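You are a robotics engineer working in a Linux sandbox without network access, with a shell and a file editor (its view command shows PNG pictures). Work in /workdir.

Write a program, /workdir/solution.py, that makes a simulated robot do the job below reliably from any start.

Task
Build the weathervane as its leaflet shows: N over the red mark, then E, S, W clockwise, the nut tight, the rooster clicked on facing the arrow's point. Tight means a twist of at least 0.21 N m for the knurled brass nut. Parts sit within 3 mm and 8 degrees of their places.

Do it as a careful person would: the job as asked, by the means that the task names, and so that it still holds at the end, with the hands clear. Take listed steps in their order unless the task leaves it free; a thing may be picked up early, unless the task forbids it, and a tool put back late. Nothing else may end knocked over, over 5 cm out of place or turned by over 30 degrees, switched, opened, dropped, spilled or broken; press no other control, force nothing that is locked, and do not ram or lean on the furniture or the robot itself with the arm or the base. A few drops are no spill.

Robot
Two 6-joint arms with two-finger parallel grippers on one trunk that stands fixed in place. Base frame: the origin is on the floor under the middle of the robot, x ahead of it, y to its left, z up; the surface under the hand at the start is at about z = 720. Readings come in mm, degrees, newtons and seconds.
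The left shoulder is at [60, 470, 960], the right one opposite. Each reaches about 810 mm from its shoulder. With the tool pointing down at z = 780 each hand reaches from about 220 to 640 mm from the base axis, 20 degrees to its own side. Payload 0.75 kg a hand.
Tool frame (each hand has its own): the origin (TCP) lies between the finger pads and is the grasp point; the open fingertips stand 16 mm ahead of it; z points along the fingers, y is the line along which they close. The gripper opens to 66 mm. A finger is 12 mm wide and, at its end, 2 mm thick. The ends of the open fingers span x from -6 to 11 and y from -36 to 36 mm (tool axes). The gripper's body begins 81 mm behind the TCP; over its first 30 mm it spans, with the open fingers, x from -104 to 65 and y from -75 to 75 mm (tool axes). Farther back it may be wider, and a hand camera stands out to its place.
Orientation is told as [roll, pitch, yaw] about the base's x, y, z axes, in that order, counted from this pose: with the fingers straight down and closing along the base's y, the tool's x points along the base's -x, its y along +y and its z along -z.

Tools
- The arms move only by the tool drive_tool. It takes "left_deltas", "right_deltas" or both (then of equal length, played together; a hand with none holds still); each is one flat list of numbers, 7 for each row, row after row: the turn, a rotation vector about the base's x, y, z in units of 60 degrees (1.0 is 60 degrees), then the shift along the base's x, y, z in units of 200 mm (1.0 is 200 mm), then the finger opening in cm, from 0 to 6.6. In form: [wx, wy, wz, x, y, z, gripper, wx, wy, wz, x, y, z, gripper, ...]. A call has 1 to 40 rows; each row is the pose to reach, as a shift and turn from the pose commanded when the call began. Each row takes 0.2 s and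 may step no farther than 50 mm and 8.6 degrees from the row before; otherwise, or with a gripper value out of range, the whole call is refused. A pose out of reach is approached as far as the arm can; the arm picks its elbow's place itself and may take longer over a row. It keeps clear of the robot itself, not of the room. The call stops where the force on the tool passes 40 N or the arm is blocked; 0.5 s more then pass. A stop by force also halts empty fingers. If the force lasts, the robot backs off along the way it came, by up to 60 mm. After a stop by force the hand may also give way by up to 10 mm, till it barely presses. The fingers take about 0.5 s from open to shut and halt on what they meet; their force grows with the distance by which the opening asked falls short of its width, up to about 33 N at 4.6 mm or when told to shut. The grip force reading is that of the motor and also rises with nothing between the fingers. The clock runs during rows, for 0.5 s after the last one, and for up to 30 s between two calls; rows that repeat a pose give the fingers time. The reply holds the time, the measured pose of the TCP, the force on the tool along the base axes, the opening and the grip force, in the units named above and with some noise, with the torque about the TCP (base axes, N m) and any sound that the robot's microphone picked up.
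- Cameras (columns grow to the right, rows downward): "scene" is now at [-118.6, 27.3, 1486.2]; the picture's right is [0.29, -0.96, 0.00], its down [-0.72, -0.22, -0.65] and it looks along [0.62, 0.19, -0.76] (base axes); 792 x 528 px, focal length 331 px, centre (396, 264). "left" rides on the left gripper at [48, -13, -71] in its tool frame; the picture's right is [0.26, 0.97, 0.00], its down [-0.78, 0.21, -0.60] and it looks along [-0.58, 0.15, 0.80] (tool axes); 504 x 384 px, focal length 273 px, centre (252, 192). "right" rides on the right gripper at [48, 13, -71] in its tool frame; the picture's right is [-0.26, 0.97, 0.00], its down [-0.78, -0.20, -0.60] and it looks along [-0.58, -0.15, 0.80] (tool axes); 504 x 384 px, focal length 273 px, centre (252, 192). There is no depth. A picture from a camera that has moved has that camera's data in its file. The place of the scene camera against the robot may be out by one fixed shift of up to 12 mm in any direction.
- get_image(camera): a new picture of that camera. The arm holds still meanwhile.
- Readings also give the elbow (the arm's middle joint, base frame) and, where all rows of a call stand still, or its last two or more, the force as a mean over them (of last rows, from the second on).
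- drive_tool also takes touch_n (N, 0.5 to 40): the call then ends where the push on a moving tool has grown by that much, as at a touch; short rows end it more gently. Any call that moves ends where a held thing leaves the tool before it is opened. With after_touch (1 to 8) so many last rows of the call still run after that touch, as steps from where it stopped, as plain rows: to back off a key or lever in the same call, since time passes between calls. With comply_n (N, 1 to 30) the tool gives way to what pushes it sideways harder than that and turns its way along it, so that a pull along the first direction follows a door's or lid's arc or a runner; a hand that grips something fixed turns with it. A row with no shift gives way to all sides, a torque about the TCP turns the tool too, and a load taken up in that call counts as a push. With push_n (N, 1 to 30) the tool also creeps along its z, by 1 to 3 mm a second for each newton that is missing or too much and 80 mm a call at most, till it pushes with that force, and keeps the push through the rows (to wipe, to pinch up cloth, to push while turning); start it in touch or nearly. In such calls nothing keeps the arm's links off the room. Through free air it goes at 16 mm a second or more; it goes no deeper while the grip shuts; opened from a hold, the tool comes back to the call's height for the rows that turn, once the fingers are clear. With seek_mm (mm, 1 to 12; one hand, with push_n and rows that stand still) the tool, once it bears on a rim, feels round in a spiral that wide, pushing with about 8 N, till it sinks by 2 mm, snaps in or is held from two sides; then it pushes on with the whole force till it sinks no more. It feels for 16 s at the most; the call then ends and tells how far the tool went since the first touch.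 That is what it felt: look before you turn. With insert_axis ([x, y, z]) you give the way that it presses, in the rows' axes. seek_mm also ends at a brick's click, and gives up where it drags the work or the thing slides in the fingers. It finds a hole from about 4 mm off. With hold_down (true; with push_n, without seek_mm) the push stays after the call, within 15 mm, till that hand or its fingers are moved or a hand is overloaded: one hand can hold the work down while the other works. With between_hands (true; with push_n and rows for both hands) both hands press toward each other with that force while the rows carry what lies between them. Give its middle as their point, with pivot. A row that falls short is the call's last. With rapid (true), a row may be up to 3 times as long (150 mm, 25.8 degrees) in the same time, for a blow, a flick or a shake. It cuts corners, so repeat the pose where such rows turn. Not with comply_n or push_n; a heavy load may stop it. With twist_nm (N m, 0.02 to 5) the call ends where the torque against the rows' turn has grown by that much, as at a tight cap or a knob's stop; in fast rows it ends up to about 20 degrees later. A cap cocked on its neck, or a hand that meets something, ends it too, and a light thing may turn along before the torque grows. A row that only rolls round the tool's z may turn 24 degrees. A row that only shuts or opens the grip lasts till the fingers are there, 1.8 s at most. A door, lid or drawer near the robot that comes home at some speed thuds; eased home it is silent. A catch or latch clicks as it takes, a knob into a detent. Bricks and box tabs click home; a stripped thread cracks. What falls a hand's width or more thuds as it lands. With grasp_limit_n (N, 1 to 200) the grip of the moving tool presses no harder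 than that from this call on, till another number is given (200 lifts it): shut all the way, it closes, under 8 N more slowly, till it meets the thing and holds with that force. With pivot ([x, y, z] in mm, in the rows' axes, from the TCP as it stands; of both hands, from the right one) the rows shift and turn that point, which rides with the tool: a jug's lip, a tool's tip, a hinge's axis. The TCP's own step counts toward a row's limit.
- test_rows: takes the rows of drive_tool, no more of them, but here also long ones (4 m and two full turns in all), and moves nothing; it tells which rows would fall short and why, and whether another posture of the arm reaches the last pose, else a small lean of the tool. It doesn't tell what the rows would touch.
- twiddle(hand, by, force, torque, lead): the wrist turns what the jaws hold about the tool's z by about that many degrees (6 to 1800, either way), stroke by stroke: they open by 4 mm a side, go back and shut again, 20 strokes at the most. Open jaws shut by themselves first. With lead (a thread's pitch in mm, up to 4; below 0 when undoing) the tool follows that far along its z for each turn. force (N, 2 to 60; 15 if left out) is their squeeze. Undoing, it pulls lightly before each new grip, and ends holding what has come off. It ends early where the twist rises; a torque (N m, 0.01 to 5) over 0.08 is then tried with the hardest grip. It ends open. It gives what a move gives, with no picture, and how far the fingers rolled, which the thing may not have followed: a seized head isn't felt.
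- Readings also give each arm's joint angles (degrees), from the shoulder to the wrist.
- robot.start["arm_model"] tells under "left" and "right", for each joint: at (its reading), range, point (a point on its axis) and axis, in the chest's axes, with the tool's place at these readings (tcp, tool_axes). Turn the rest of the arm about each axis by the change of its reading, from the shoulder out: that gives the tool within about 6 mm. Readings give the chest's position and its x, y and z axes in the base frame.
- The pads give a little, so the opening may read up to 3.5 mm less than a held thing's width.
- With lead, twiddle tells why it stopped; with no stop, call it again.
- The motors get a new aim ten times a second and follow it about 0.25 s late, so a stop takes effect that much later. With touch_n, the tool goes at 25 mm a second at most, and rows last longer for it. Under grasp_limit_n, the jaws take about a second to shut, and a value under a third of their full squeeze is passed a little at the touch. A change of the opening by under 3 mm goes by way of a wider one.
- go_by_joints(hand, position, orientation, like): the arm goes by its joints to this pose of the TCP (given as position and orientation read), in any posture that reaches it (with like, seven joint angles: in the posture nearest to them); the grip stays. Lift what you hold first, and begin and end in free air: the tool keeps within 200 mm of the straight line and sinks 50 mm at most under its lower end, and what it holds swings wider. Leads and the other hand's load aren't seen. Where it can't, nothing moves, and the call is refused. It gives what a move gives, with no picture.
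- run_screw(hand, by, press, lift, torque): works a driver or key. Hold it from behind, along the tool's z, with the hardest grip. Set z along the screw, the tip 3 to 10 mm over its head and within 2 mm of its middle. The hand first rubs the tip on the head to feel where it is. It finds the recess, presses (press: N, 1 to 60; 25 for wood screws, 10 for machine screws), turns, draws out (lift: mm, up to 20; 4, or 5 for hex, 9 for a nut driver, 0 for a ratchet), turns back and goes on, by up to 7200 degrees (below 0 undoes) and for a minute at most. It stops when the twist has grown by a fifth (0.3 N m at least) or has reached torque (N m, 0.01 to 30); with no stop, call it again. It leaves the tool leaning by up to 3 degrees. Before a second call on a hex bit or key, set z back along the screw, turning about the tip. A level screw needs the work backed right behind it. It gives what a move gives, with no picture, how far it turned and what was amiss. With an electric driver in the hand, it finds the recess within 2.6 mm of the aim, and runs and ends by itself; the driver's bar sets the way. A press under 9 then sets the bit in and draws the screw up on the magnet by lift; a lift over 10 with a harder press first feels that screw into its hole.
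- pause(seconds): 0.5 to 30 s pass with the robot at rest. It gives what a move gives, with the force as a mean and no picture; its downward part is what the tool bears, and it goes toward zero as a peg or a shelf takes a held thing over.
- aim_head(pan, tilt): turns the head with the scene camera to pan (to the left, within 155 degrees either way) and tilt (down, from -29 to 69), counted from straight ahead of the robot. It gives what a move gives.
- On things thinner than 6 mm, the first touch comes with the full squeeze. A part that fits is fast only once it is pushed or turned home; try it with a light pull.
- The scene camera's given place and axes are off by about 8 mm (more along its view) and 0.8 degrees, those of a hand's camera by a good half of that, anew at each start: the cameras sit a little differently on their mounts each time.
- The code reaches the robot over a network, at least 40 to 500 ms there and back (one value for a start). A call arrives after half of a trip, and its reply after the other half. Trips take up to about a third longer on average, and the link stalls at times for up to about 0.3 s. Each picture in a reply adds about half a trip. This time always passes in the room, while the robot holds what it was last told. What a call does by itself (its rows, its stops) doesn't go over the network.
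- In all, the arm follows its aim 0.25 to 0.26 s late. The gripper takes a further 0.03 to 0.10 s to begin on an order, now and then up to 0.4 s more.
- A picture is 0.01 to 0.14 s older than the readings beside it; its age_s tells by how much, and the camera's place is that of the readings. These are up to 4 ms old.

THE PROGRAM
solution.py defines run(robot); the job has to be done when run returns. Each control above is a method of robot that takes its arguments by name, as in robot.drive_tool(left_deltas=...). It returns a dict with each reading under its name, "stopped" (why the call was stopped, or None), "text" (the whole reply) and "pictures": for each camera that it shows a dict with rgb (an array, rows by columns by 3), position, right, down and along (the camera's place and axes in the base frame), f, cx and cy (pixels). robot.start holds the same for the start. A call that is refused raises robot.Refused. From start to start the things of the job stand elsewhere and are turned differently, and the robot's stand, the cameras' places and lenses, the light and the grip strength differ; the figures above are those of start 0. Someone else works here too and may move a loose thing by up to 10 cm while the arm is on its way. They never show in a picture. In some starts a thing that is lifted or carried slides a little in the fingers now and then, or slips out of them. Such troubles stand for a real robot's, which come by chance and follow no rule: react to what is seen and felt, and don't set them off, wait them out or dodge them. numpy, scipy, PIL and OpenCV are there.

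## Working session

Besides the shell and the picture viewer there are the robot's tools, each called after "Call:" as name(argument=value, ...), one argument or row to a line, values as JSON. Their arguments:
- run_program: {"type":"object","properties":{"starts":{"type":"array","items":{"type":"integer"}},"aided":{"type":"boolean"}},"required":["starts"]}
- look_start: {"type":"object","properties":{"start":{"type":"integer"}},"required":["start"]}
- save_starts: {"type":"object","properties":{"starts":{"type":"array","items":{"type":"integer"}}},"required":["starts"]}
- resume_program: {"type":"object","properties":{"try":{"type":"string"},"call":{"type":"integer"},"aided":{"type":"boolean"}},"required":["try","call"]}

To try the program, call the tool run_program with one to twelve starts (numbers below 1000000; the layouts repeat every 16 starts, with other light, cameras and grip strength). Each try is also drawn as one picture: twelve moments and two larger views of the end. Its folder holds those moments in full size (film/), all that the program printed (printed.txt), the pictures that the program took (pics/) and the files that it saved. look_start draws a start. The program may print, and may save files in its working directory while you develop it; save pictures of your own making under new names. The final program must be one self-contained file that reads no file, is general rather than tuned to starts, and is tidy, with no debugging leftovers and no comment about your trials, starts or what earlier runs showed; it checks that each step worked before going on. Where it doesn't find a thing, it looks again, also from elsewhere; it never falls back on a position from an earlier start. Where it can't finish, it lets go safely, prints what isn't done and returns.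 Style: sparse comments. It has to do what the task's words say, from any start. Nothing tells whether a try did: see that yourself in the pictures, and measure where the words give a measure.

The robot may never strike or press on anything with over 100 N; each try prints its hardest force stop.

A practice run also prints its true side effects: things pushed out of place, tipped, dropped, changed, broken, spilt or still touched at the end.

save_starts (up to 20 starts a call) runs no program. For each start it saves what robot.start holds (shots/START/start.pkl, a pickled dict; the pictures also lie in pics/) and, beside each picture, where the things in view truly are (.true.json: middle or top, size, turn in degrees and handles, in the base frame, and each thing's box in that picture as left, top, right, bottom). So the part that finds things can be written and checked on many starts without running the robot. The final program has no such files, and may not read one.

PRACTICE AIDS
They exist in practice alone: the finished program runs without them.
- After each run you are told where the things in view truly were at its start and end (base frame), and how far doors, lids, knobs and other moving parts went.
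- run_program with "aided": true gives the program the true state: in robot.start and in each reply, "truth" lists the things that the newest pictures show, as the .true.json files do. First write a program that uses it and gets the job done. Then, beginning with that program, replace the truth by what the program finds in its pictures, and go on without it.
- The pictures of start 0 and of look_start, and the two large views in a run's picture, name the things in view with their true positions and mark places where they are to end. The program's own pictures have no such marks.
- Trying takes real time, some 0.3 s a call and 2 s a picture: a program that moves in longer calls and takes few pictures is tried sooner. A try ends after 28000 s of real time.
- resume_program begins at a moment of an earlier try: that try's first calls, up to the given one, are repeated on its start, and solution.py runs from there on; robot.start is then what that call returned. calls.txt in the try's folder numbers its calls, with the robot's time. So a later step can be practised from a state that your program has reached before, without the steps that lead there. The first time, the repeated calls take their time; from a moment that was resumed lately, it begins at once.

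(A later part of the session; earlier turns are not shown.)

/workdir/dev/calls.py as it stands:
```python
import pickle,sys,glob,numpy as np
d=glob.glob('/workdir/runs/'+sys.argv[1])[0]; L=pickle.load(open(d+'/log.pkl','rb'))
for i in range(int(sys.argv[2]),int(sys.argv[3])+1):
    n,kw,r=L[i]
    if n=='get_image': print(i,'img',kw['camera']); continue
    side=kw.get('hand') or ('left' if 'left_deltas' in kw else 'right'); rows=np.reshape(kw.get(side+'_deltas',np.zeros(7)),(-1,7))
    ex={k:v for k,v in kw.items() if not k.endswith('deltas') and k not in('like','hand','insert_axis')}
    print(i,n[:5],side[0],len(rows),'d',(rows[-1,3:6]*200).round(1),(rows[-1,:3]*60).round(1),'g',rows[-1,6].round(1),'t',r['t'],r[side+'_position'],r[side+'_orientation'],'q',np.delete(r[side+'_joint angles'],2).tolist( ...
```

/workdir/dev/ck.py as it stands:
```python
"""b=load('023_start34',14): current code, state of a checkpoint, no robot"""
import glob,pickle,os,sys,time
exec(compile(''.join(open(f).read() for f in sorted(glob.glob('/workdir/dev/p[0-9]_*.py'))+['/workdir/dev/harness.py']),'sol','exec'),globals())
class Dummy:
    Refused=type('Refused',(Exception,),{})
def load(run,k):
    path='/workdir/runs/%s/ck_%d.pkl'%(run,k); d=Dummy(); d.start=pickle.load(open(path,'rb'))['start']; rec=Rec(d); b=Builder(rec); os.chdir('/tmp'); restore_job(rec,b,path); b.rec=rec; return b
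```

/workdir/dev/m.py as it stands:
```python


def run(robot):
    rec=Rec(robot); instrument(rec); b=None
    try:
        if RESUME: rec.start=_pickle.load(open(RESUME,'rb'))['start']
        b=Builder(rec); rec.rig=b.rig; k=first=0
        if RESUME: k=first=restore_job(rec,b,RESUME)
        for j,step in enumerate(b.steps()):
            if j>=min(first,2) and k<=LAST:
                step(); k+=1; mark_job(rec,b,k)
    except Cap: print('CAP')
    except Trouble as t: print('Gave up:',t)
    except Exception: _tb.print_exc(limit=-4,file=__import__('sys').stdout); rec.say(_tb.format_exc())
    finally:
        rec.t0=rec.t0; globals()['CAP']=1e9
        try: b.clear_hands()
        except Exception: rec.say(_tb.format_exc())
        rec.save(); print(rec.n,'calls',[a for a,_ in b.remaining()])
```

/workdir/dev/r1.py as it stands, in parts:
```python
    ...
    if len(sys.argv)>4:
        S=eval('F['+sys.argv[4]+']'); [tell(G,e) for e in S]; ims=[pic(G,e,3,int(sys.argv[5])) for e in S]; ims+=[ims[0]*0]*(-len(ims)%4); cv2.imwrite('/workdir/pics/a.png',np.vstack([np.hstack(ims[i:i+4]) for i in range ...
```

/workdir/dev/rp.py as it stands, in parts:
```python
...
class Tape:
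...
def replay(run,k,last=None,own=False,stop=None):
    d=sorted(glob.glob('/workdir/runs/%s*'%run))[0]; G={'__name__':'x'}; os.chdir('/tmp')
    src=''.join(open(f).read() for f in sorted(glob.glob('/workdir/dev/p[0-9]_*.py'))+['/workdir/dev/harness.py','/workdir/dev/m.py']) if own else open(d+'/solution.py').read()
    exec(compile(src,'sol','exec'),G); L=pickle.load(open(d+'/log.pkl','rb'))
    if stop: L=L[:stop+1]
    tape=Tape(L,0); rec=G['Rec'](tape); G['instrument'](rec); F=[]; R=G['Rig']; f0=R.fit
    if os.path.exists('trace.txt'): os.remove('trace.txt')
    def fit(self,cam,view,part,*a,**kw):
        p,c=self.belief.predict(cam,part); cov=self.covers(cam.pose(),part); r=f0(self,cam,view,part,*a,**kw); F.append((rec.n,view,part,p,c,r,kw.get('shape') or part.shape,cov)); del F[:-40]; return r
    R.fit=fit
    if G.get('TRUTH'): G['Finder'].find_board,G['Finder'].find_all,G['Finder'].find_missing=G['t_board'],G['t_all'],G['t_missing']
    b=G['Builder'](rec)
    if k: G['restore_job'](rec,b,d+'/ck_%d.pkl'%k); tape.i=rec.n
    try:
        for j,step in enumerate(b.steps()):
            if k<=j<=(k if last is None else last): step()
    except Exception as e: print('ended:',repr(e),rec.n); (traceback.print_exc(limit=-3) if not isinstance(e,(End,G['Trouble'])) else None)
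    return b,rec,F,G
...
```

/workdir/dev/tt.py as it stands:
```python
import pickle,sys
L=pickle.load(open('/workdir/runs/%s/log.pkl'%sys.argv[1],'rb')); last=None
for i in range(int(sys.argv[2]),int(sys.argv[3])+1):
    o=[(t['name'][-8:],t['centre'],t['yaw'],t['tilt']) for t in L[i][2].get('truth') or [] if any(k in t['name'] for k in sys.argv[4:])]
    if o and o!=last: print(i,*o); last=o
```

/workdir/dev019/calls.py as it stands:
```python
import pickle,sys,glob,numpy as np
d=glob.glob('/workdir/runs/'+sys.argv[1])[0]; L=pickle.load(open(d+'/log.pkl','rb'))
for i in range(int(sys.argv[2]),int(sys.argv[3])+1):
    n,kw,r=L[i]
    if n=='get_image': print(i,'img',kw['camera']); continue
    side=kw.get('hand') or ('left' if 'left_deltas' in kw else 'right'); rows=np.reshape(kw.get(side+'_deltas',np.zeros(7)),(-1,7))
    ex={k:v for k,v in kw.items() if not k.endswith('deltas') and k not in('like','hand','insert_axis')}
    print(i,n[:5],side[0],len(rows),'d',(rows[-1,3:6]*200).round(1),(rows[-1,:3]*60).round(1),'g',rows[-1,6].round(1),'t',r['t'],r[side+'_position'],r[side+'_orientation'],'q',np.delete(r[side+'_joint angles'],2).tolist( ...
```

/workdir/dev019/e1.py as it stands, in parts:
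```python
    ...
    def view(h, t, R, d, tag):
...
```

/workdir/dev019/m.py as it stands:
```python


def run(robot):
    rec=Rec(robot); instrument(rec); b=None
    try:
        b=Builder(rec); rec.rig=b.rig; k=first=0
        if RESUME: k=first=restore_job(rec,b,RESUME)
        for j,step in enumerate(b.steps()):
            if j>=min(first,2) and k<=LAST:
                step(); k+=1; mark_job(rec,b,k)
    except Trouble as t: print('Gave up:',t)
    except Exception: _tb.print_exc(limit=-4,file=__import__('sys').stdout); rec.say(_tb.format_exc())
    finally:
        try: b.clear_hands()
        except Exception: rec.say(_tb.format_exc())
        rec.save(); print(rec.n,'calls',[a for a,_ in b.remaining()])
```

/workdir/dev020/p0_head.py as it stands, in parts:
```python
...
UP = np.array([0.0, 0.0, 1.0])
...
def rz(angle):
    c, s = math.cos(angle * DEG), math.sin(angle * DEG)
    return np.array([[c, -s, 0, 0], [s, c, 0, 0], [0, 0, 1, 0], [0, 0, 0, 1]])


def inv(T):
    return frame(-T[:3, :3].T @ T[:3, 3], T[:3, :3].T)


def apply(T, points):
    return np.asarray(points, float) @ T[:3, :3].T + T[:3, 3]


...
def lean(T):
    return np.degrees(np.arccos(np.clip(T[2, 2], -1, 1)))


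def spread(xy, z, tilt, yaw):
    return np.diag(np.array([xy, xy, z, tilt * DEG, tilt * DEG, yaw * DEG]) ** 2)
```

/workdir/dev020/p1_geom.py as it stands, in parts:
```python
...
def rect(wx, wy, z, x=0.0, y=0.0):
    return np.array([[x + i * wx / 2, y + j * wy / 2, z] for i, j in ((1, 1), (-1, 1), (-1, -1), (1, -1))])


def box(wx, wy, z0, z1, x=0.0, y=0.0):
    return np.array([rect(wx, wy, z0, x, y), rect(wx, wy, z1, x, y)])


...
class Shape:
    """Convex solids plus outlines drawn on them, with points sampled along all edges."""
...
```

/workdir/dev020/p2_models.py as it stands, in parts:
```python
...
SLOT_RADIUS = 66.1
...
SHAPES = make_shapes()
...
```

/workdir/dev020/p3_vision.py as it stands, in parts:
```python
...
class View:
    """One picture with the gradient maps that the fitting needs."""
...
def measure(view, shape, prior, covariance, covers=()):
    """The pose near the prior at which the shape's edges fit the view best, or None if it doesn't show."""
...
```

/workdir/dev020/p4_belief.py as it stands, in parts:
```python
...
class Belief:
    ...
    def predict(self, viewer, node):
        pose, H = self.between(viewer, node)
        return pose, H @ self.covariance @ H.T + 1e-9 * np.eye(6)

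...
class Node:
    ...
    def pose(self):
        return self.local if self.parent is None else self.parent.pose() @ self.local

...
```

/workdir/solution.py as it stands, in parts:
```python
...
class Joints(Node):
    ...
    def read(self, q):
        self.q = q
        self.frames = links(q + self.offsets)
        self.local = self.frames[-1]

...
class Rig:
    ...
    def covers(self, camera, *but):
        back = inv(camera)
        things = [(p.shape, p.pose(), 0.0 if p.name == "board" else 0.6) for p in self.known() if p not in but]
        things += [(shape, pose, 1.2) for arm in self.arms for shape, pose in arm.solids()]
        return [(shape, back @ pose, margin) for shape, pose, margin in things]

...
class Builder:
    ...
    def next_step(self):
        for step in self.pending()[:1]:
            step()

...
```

```bash
cd /workdir; python3 dev/calls.py 023_start23 297 303 | cut -c1-200;python3 dev/calls.py 023_start23 347 351 | cut -c1-200; python3 dev/calls.py 023_start23 357 360 | cut -c1-200; grep -v 'wring\|cands\|stroke' runs/023_start26/trace.txt | awk -F'[][ ]' '$2>=570 && $2<=582' | cut -c1-200;  grep -v 'wring\|cands\|stroke' runs/023_start32/trace.txt | awk -F'[][ ]' '$2>=428 && $2<=462' | cut -c1-220
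```

```text
297 drive l 5 d [ -4.7  -0.1 -13.7] [ 2.   1.3 -0.4] g 4.2 t 654.2 [381.3, 8.0, 919.6] [4.8, -3.8, 84.8] q [54.8, 59.9, 18.6, 1.3, 107.4, 140.0] F [8.8, -10.7, 1.6] 42.1  
298 drive l 5 d [ 3.9 -4.7 25.1] [-3.2 -2.4  0.1] g 4.2 t 655.8 [385.0, 2.9, 937.8] [2.7, -1.5, 84.9] q [54.8, 59.8, 15.1, 1.2, 107.9, 140.0] F [7.5, -9.0, -0.2] 42.1  
299 drive l 5 d [ -2.1   4.  -21.6] [2.8 2.  0. ] g 4.2 t 657.4 [382.5, 7.0, 933.5] [3.8, -2.9, 84.9] q [54.8, 60.5, 14.7, 1.1, 109.5, 140.0] F [-4.8, 8.9, 1.1] 42.1  
300 drive l 5 d [ 1.  -1.9 -2.9] [-0.4 -0.1 -0.2] g 4.2 t 659.0 [382.5, 5.5, 932.1] [3.9, -2.6, 84.5] q [54.8, 61.9, 12.1, 1.4, 110.5, 139.8] F [-2.3, 1.7, 4.2] 42.1  
301 drive l 5 d [2.1 0.3 2.2] [-0.1 -0.4  0.4] g 4.2 t 659.8 [382.6, 5.5, 932.1] [3.9, -2.6, 84.5] q [54.8, 61.9, 12.1, 1.4, 110.5, 139.8] F [-1.4, 1.5, 3.7] 42.1  
302 go_by l 1 d [0. 0. 0.] [0. 0. 0.] g 0.0 t 660.6 [382.7, 5.5, 932.1] [3.9, -2.6, 84.6] q [54.8, 62.1, 11.8, 1.4, 110.6, 139.8] F [-0.6, -0.6, -1.5] 42.1 {'position': [383.7672713546188, 4.390103001
303 drive l 2 d [0. 0. 0.] [0. 0. 0.] g 4.2 t 661.6 [382.8, 5.5, 932.3] [3.8, -2.6, 84.6] q [54.8, 62.0, 11.8, 1.4, 110.6, 139.8] F [-0.7, -0.2, -2.1] 42.1  
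347 drive l 5 d [ 1.2  1.6 -3.7] [0.4 0.3 0.1] g 4.2 t 793.2 [383.4, 7.5, 922.7] [1.0, 0.6, 85.3] q [54.6, 48.8, 39.4, 1.2, 92.0, 139.9] F [1.6, -2.8, -4.6] 42.3  
348 drive l 5 d [-3.1 -3.5  9.6] [-1.  -0.6 -0.3] g 4.2 t 794.8 [382.3, 6.4, 925.0] [0.9, 0.7, 85.0] q [54.8, 48.7, 39.0, 1.2, 92.2, 139.8] F [-1.4, 1.3, -8.6] 42.3  
349 drive l 2 d [0. 0. 0.] [0. 0. 0.] g 0.0 t 795.9 [382.3, 6.4, 925.3] [0.9, 0.7, 85.1] q [54.8, 48.7, 39.0, 1.2, 92.2, 139.8] F [14.0, -16.8, -0.4] 24.9  
350 drive l 40 d [ 0.5 -0.  -0.4] [-1.7  5.4 86.6] g 0.0 t 800.9 [381.3, 6.5, 925.2] [-1.1, 0.2, -55.1] q [54.9, 48.8, 38.9, 1.1, 92.6, -0.2] F [-4.0, 4.6, 0.3] 25.0 {'twist_nm': 0.2} ['stops so far: 
351 go_by l 1 d [0. 0. 0.] [0. 0. 0.] g 0.0 t 801.6 [381.3, 6.5, 925.2] [-1.1, 0.2, -55.0] q [54.9, 48.9, 38.8, 1.1, 92.6, -0.1] F [11.9, -16.4, 6.4] 25.0 {'position': [382.2136720749205, 5.3843987736
357 drive l 5 d [-0.2 -2.5 -0.9] [-0.5 -0.2 -0. ] g 4.2 t 811.7 [381.9, 5.7, 923.7] [0.9, 0.7, 85.1] q [54.9, 48.7, 39.3, 1.2, 91.9, 139.9] F [8.7, -14.5, 3.0] 41.7  ['stops so far: 1, the hardest at 
358 drive l 2 d [0. 0. 0.] [0. 0. 0.] g 0.0 t 812.9 [381.5, 5.6, 923.8] [0.9, 0.8, 85.1] q [54.9, 48.7, 39.3, 1.2, 92.0, 139.9] F [-7.6, 10.9, -0.1] 25.1  ['stops so far: 1, the hardest at 40 N']
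359 drive l 40 d [ 0.6 -0.5  6.3] [-1.4  4.1 86.4] g 0.0 t 817.7 [381.1, 6.4, 923.4] [-1.0, 0.7, -23.5] q [54.8, 48.6, 39.6, 1.3, 91.9, 31.3] F [0.0, -0.4, -0.2] 25.1 {'twist_nm': 0.2} ['stops so far:
360 go_by l 1 d [0. 0. 0.] [0. 0. 0.] g 0.0 t 818.5 [381.2, 6.4, 923.4] [-1.0, 0.7, -23.4] q [54.8, 48.6, 39.6, 1.3, 91.9, 31.5] F [12.2, -18.3, 5.6] 25.1 {'position': [382.03635396252474, 5.006306179
[572 1265s 3856r]   see (-0.0 66.1 4.0 y90.0 l0.0) R.van:41 L.van:67 R.cro:53 R.S:72 L.cro:57 L.S:63 (0.0 66.0 6.0 y90.4 l1.4) T(-67 -1 4 y180 l0)
[572 1265s 3856r] mounted S [0.1 2.  1.4] T(1 65 138 y89 l0)
[572 1265s 3856r] == step 13 cpu 617
[579 1284s 3879r] took arrow R35 w18 x0(2.2) open 16.1 R.arr:70 R.roo:- err [0.4 0.4 0.3]
[581 1287s 3885r]  lifted R.arr:71 in hand [-0.1  0.4  0.4 -0.8 -0.7  4.3] 15.7
[581 1287s 3885r] RAISE the right arm can't reach there 
[581 1287s 3885r] TROUBLE None  [None, 'arrow']
[428 1086s 2823r]   see (66.1 -0.0 4.0 y0.0 l0.0) L.van:69 R.van:67 L.cro:57 L.W:75 R.cro:68 R.W:71 (66.0 0.2 4.0 y0.2 l0.3) T(-66 0 4 y179 l0)
[428 1086s 2823r] mounted W [ 0.3 -0.   0.4] T(66 -1 138 y-1 l0)
[428 1086s 2823r] == step 10 cpu 319
[436 1108s 2845r] took E R25 w5 x0(0.1) open 3.8 R.E:75 R.N:- R.S:70 R.arr:- R.roo:- err [ 0.2 -0.4  0.3]
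[438 1110s 2851r]  lifted R.E:68 in hand [ 0.1 -0.5  0.5 -0.9 -0.  -0.5] 3.8
[440 1117s 2859r]   see (-63.9 -0.4 41.6 y0.2 l0.3) R.van:- R.cro:80 R.E:69 (-63.4 -0.5 41.0 y0.2 l0.7) T(64 0 40 y-180 l1)
[443 1125s 2873r]   see (-63.9 -0.4 40.8 y0.2 l0.8) L.van:65 R.van:- L.cro:57 L.E:71 R.cro:81 R.E:68 (-64.8 -0.2 40.3 y0.4 l0.6) T(65 -1 40 y-180 l1)
[449 1134s 2886r]   see (-64.9 0.1 24.8 y0.2 l0.0) L.van:67 R.van:- L.cro:57 L.E:71 R.cro:78 R.E:70 (-65.4 0.4 23.8 y0.1 l0.5) T(66 -1 23 y-180 l1)
[454 1159s 2935r]   pressed (4,) {'seek_mm': 3} moved [-3.7 -0.8 -2.6]
[454 1159s 2935r]  thread False [-2.7 -1.3  9.9  0.9  1.6  0.1] [-10.3, -15.2, -5.7] T(66 0 15 y-180 l16)
[457 1161s 2942r]   see (-67.5 -0.9 27.0 y0.4 l1.5) L.van:66 R.van:- L.cro:55 L.E:76 R.cro:80 R.E:63 (-58.0 0.1 29.7 y-0.1 l16.5) T(65 0 29 y-180 l16)
[462 1169s 2953r]   see (-65.9 -0.2 24.7 y-0.1 l0.2) L.van:64 R.van:- L.cro:55 L.E:71 R.cro:77 R.E:65 (-66.6 0.1 24.9 y0.1 l0.1) T(67 -1 25 y-180 l1)
[462 1169s 2953r] RAISE the E has shifted too far in the fingers 
[462 1169s 2953r] TROUBLE None  [None, 'E']
```

```bash
cd /workdir; python3 dev/calls.py 023_start23 286 297 | grep -v img | cut -c1-170; python3 dev/calls.py 023_start32 450 455 | cut -c1-230; python3 dev/tt.py 023_start32 449 455 'east' | cut -c1-150
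```

```text
286 drive l 5 d [ 1.7 -0.3 -6.3] [ 0.3 -0.1  0.4] g 4.2 t 627.0 [383.7, 5.1, 930.9] [2.4, -1.1, 85.0] q [54.8, 53.9, 28.1, 1.2, 100.3, 139.9] F [-2.2, 3.9, 3.9] 41.9  
287 drive l 5 d [ 0.4  0.1 -1.2] [0.1 0.1 0.1] g 4.2 t 628.6 [383.5, 5.3, 927.7] [2.6, -1.3, 85.2] q [54.7, 54.2, 28.1, 1.2, 100.4, 140.1] F [-11.2, 15.2, -1.1] 41.9  
288 drive l 2 d [0. 0. 0.] [0. 0. 0.] g 0.0 t 629.8 [382.4, 5.2, 927.6] [2.9, -1.5, 85.1] q [54.8, 54.7, 27.2, 1.3, 101.1, 140.1] F [14.3, -22.5, 14.6] 27.2  
289 drive l 40 d [-1.5 -2.7  9.8] [ 2.4 -0.9 79. ] g 0.0 t 638.5 [383.5, 5.8, 927.5] [-1.2, -3.6, 165.2] q [54.6, 56.1, 24.5, 1.4, 102.9, -140.0] F [-2.0, 3.2, -1.4] 27.2
290 drive l 1 d [0. 0. 0.] [0. 0. 0.] g 0.0 t 639.2 [383.5, 5.7, 927.5] [-1.2, -3.6, 165.0] q [54.6, 56.1, 24.5, 1.4, 102.9, -140.2] F [-0.3, 2.6, -0.4] 27.2 {'twist_nm':
291 drive l 2 d [3.2 2.5 6.7] [-0.  -0.2  0.2] g 0.0 t 640.2 [383.4, 5.8, 927.6] [-1.4, -3.9, 164.6] q [54.6, 57.1, 22.6, 1.4, 104.2, -140.6] F [-19.4, 25.9, -16.1] 27.2 
292 drive l 2 d [0. 0. 0.] [0. 0. 0.] g 4.2 t 641.4 [383.8, 5.9, 927.8] [-1.3, -3.9, 164.6] q [54.6, 57.1, 22.5, 1.5, 104.2, -140.6] F [3.8, -6.9, -0.6] 42.1  
293 drive l 40 d [0.4 0.2 0.4] [ -2.6   1.  -86.4] g 4.2 t 650.0 [385.9, 6.5, 928.4] [3.8, -2.0, 77.8] q [54.5, 59.4, 17.8, 1.2, 107.0, 132.6] F [9.5, -12.5, 1.1] 42.1  
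294 drive l 2 d [-0.  0. -0.] [ 0.2 -0.1  6.8] g 4.2 t 651.0 [385.8, 6.5, 927.4] [3.7, -2.5, 84.9] q [54.5, 59.4, 18.0, 1.2, 106.8, 139.7] F [10.5, -14.1, 1.2] 42.1  
297 drive l 5 d [ -4.7  -0.1 -13.7] [ 2.   1.3 -0.4] g 4.2 t 654.2 [381.3, 8.0, 919.6] [4.8, -3.8, 84.8] q [54.8, 59.9, 18.6, 1.3, 107.4, 140.0] F [8.8, -10.7, 1.6] 42.1 
450 drive r 3 d [ 3.1 -0.7 -4. ] [ 0.5  0.3 -0.2] g 0.0 t 1137.4 [342.0, 95.8, 932.5] [-0.5, -25.0, 91.1] q [59.6, 46.2, 45.9, 13.4, 66.6, -34.4] F [2.1, 4.3, 5.9] 3.8  
451 drive r 5 d [-0.6 -1.7  0.1] [-0.7  0.5 -0.1] g 0.0 t 1139.2 [341.5, 93.9, 930.0] [-0.1, -24.4, 90.6] q [59.6, 46.4, 45.9, 13.2, 67.0, -34.0] F [-4.9, -7.7, 0.8] 3.8  
452 drive r 7 d [-0.2  2.3 -7.4] [ 1.  -0.6  0.3] g 0.0 t 1141.4 [342.8, 96.1, 926.0] [-0.7, -25.6, 90.8] q [59.6, 46.0, 47.8, 13.7, 64.4, -34.6] F [11.6, 18.3, 13.0] 3.8  
453 drive r 2 d [0. 0. 0.] [0. 0. 0.] g 0.0 t 1158.4 [338.8, 96.2, 922.9] [-1.2, -26.5, 91.1] q [59.9, 44.6, 51.2, 14.1, 61.3, -35.2] F [-6.5, -13.0, 6.2] 3.8 {'push_n': 4, 'seek_mm': 3} ['the right tool went since the first touch
454 go_by r 1 d [0. 0. 0.] [0. 0. 0.] g 0.0 t 1159.4 [339.1, 95.3, 923.4] [-1.3, -26.2, 91.3] q [59.9, 44.6, 51.0, 13.8, 61.7, -35.2] F [-10.3, -15.2, -5.7] 3.8 {'position': [341.40680045221274, 97.73593839124146, 943.630730463220
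455 drive r 5 d [ 0.5 -1.5 31.2] [ 0.9 -0.8  0. ] g 0.0 t 1161.2 [339.6, 94.3, 936.5] [-1.2, -25.8, 91.5] q [59.8, 44.5, 48.5, 13.4, 64.7, -34.8] F [-1.3, -0.8, -8.5] 3.8  
449 ('t letter', [340.0, 97.0, 911.0], -90.0, 1)
450 ('t letter', [341.0, 99.0, 910.0], -90.0, 1)
451 ('t letter', [341.0, 97.0, 908.0], -90.0, 1)
452 ('t letter', [342.0, 100.0, 904.0], -90.0, 1)
453 ('t letter', [339.0, 98.0, 903.0], -90.0, 15)
454 ('t letter', [339.0, 97.0, 903.0], -90.0, 16)
455 ('t letter', [339.0, 96.0, 916.0], -90.0, 16)
```

```bash
cd /workdir/dev; cat > u3.py <<'EOF'
from ck import *
for run in ('023_start19','023_start23','023_start26','023_start20','023_start33'):
  out=[]
  for k in range(6,13):
    b=load(run,k); T=inv(b.base.pose())@b.parts['cross'].pose(); P=b.rig.belief.predict(b.base,b.parts['cross'])[1]
    out.append('%.1f/%.1f(%.2f)'%(T[2,3]-134,lean(T),P[2,2]**.5))
  print(run,out,'base z %.1f'%b.base.pose()[2,3])
EOF
OMP_NUM_THREADS=1 python3 u3.py; OMP_NUM_THREADS=1 python3 r1.py 023_start19 "[12]" 0 "if 0 else [e for e in F if e[2].name in ('cross','E')][3:11]" 70 2>&1 | tail -3;  sed -i "s/S=eval('F\['+sys.argv\[4\]+'\]')/S=eval(sys.argv[4])/" r1.py;  OMP_NUM_THREADS=1 python3 r1.py 023_start19 "[12]" 1 "[e for e in F if e[2].name in ('cross','E')][4:12]" 60 2>&1 | tail -9
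```

```text
023_start19 ['-1.0/2.1(0.20)', '-1.0/2.0(0.20)', '-1.0/2.0(0.20)', '-1.0/2.0(0.20)', '-1.3/1.5(0.16)', '-1.5/1.7(0.14)', '-1.6/1.7(0.13)'] base z 728.5
023_start23 ['0.2/0.7(0.31)', '0.2/0.7(0.31)', '0.2/0.7(0.31)', '0.2/0.7(0.31)', '0.3/0.5(0.24)', '0.1/0.1(0.19)', '-0.1/0.3(0.15)'] base z 729.0
023_start26 ['-1.4/1.1(0.20)', '-1.4/1.1(0.20)', '-1.4/1.1(0.20)', '-1.4/1.1(0.20)', '-1.7/1.4(0.17)', '-1.6/1.5(0.15)', '-1.5/1.4(0.13)'] base z 729.3
023_start20 ['-1.3/1.1(0.20)', '-1.3/1.1(0.20)', '-1.3/1.1(0.20)', '-1.2/1.2(0.20)', '-1.4/1.3(0.17)', '-1.4/1.5(0.15)', '-1.3/1.4(0.14)'] base z 729.0
023_start33 ['-0.7/0.4(0.21)', '-0.7/0.4(0.21)', '-0.6/0.4(0.21)', '-0.6/0.4(0.21)', '-0.5/0.2(0.17)', '-0.4/0.7(0.15)', '-0.4/0.4(0.14)'] base z 729.9
    F[if 0 else [e for e in F if e[2].name in ('cross','E')][3:11]]
      ^^
SyntaxError: invalid syntax

602 cross 0.62 sd [0.5 0.5 0.5 0.1 0.1 0.2] off [ 0.2  0.5  0.1 -0.  -0.8  0.1]
602 E 0.65 sd [1.3 1.1 0.8 1.2 1.4 0.6] off [ 5.5  1.5  0.7  1.6 -5.3  0.2]
602 cross 0.58 sd [0.2 0.2 0.3 0.1 0.1 0.2] off [ 0.2 -0.   0.2 -0.4 -0.1  0.1]
602 E 0.87 sd [0.4 0.9 0.4 1.  0.5 0.5] off [ 0.1 -0.5 -0.2 -0.5 -0.5  0.3]
605 cross 0.57 sd [0.4 0.2 0.2 0.1 0.1 0.2] off [ 0.2 -0.1 -0.   0.1 -0.7  0. ]
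605 E 0.65 sd [0.5 0.9 0.5 0.9 0.6 0.5] off [ 0.7  1.  -0.   1.  -0.4 -0.1]
605 cross 0.58 sd [0.3 0.3 0.3 0.1 0.1 0.1] off [ 0.6  0.3  0.2 -0.2 -0.2  0.3]
605 E 0.81 sd [0.3 0.7 0.3 0.8 0.4 0.5] off [ 0.1 -0.1 -0.1 -0.2 -0.3 -0. ]
```

View /workdir/pics/a.png

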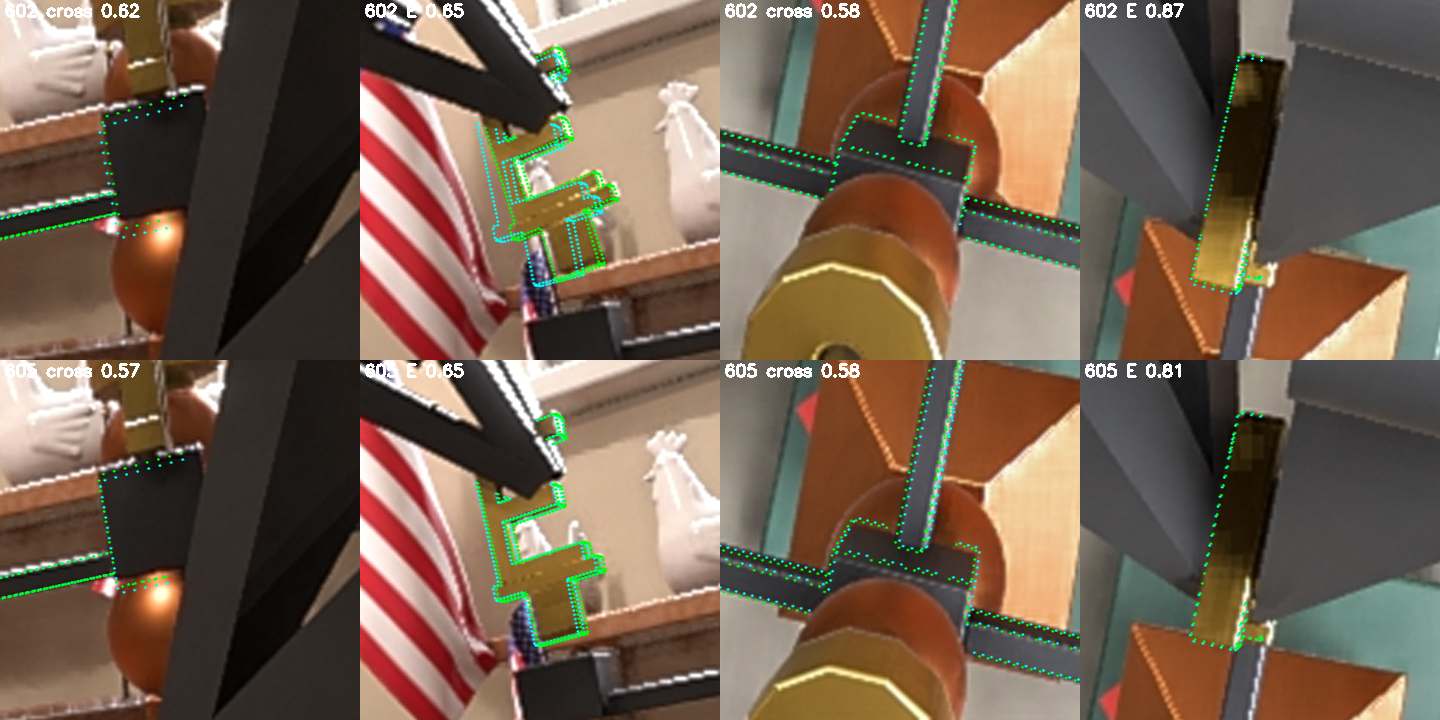

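```bash
cd /workdir/dev; cat > u4.py <<'EOF'
from rp import *
S=[]
for run,ks in (('023_start19',[9,10,12]),('023_start26',[9,10,11]),('023_start20',[9,10,11]),('023_start33',[9,10])):
  for k in ks:
    d='/workdir/runs/'+run; G={'__name__':'x'}; os.chdir('/tmp')
    exec(compile(open(d+'/solution.py').read(),'sol','exec'),G); L=pickle.load(open(d+'/log.pkl','rb'))
    tape=Tape(L,0); rec=G['Rec'](tape); b=G['Builder'](rec); G['restore_job'](rec,b,d+'/ck_%d.pkl'%k); tape.i=rec.n; rec.rig=tape.rig=b.rig; F=[]; f0=G['Rig'].fit
    def fit(self,cam,view,part,*a,**kw):
        r=f0(self,cam,view,part,*a,**kw)
        if part.name=='cross' and r:
            B=self.parts['base'].pose(); N=B@G['place']('cross')@G['rz'](G['heading'](G['inv'](B)@part.pose()))
            F.append((view.rgb,view.f,view.centre,G['inv'](cam.pose())@N,[(next((k for k,v in G['SHAPES'].items() if v is s),None) or s.solids,p,m) for s,p,m in self.covers(cam.pose(),part)],r.score))
        return r
    G['Rig'].fit=fit
    try: b.next_step()
    except Exception as e: print(repr(e))
    S+=F[1:3]+F[-2:]
pickle.dump(S,open('/tmp/cross.pkl','wb')); print(len(S))
EOF
OMP_NUM_THREADS=1 python3 u4.py; sed -n '/^class View/,/def project/p' p3_vision.py | head -20; grep -n '^def box' -A3 p1_geom.py
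```

```text
Trouble("the E doesn't sit right")
44
class View:
    """One picture with the gradient maps that the fitting needs."""

    def __init__(self, picture):
        self.rgb = np.ascontiguousarray(picture["rgb"])
        self.f = float(picture["f"])
        self.centre = np.array([picture["cx"], picture["cy"]]) - 0.5
        self.size = np.array(self.rgb.shape[1::-1])
        self.told = camera_pose(picture)
        smooth = cv2.GaussianBlur(self.rgb.astype(np.float32), (0, 0), 0.7)
        gain = 140 / (cv2.GaussianBlur(smooth.mean(2), (0, 0), 2.5)[..., None] + 40)
        self.gx = cv2.Scharr(smooth, -1, 1, 0) * gain / 32
        self.gy = cv2.Scharr(smooth, -1, 0, 1) * gain / 32
        self.maps = {}

    def project(self, points):
14:def box(wx, wy, z0, z1, x=0.0, y=0.0):
15-    return np.array([rect(wx, wy, z0, x, y), rect(wx, wy, z1, x, y)])
16-
17-
```

```bash
cd /workdir/dev; cat > u5.py <<'EOF'
from ck import *
S=pickle.load(open('/tmp/cross.pkl','rb')); V=[]
for rgb,f,c,T,cov,s in S:
    v=View(dict(rgb=rgb,f=f,cx=c[0]+.5,cy=c[1]+.5,position=[0,0,0],right=[1,0,0],down=[0,1,0],along=[0,0,1]))
    V.append((v,T,[(SHAPES[k] if isinstance(k,str) else Shape(k,step=50),p,m) for k,p,m in cov]))
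Q=[rz(90*k) for k in range(4)]; square=rect(9.2,9.2,0)
def make(a0=3.2,a1=8,aw=4.8,h0=0,h1=16,s0=0,s1=16,hw=23.6,sl=21.7,sw=13.6):
    return Shape([box(hw,hw,h0,h1)]+[apply(q,s) for q in Q for s in (box(43.6,aw,a0,a1,33.6),box(sl,sw,s0,s1,SLOT_RADIUS))],[(apply(q,rect(13.1,5.9,s1,SLOT_RADIUS)),UP) for q in Q])
def ev(**k):
    sh=make(**k); R=[]
    for v,T,cov in V:
        r=measure(v,sh,T,spread(1,1,.7,1),cov)
        if r: R.append((r.score,(inv(T)@r.pose)[2,3]))
    R=np.array(R); print(k,'%.3f dz %.2f sd %.2f'%(R[:,0].mean(),R[:,1].mean(),R[:,1].std()),flush=True)
for k in eval(sys.argv[1]): ev(**k)
EOF
OMP_NUM_THREADS=1 python3 u5.py "[{},dict(a0=1.2,a1=6),dict(a0=0,a1=6),dict(a0=0,a1=4.8),dict(a0=2,a1=7),dict(a0=2,a1=8),dict(a0=5.6,a1=10.4),dict(a0=1,a1=7,aw=6),dict(a0=2,a1=8,aw=6),dict(s0=-2,s1=14),dict(s1=14),dict(s0=2)]"
```

```text
{} 0.634 dz -0.58 sd 1.10
{'a0': 1.2, 'a1': 6} 0.727 dz -0.21 sd 0.70
{'a0': 0, 'a1': 6} 0.733 dz 0.20 sd 0.73
{'a0': 0, 'a1': 4.8} 0.748 dz 0.50 sd 0.77
{'a0': 2, 'a1': 7} 0.678 dz -0.72 sd 0.76
{'a0': 2, 'a1': 8} 0.639 dz -0.68 sd 0.64
{'a0': 5.6, 'a1': 10.4} 0.645 dz 0.19 sd 0.80
{'a0': 1, 'a1': 7, 'aw': 6} 0.698 dz -0.21 sd 0.67
{'a0': 2, 'a1': 8, 'aw': 6} 0.643 dz -0.59 sd 0.59
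{'s0': -2, 's1': 14} 0.632 dz 0.77 sd 1.56
{'s1': 14} 0.629 dz -0.07 sd 1.51
{'s0': 2} 0.653 dz -1.18 sd 1.01
```

```bash
cd /workdir/dev; OMP_NUM_THREADS=1 python3 u5.py "[dict(a0=.5,a1=5.4,**k) for k in ({},dict(aw=5.6),dict(aw=4.2),dict(s0=.6),dict(s0=1.5),dict(s0=-1),dict(s1=15.2),dict(s1=17),dict(h0=.5,h1=15.5),dict(hw=22.8),dict(hw=24.4),dict(sl=20.8),dict(sl=22.5),dict(sw=12.8),dict(sw=14.4))]+[dict(a0=.2,a1=5.6),dict(a0=.6,a1=5)]" | sed "s/'//g"
```

```text
{a0: 0.5, a1: 5.4} 0.750 dz 0.18 sd 0.70
{a0: 0.5, a1: 5.4, aw: 5.6} 0.769 dz 0.21 sd 0.69
{a0: 0.5, a1: 5.4, aw: 4.2} 0.728 dz 0.15 sd 0.69
{a0: 0.5, a1: 5.4, s0: 0.6} 0.761 dz 0.22 sd 0.69
{a0: 0.5, a1: 5.4, s0: 1.5} 0.740 dz 0.26 sd 0.68
{a0: 0.5, a1: 5.4, s0: -1} 0.714 dz 0.22 sd 0.65
{a0: 0.5, a1: 5.4, s1: 15.2} 0.759 dz 0.35 sd 0.66
{a0: 0.5, a1: 5.4, s1: 17} 0.722 dz 0.10 sd 0.74
{a0: 0.5, a1: 5.4, h0: 0.5, h1: 15.5} 0.752 dz 0.15 sd 0.74
{a0: 0.5, a1: 5.4, hw: 22.8} 0.750 dz 0.19 sd 0.71
{a0: 0.5, a1: 5.4, hw: 24.4} 0.743 dz 0.18 sd 0.69
{a0: 0.5, a1: 5.4, sl: 20.8} 0.744 dz 0.40 sd 0.60
{a0: 0.5, a1: 5.4, sl: 22.5} 0.733 dz 0.07 sd 0.82
{a0: 0.5, a1: 5.4, sw: 12.8} 0.743 dz 0.33 sd 0.62
{a0: 0.5, a1: 5.4, sw: 14.4} 0.726 dz 0.01 sd 0.88
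{a0: 0.2, a1: 5.6} 0.750 dz 0.19 sd 0.70
{a0: 0.6, a1: 5} 0.738 dz 0.29 sd 0.72
```

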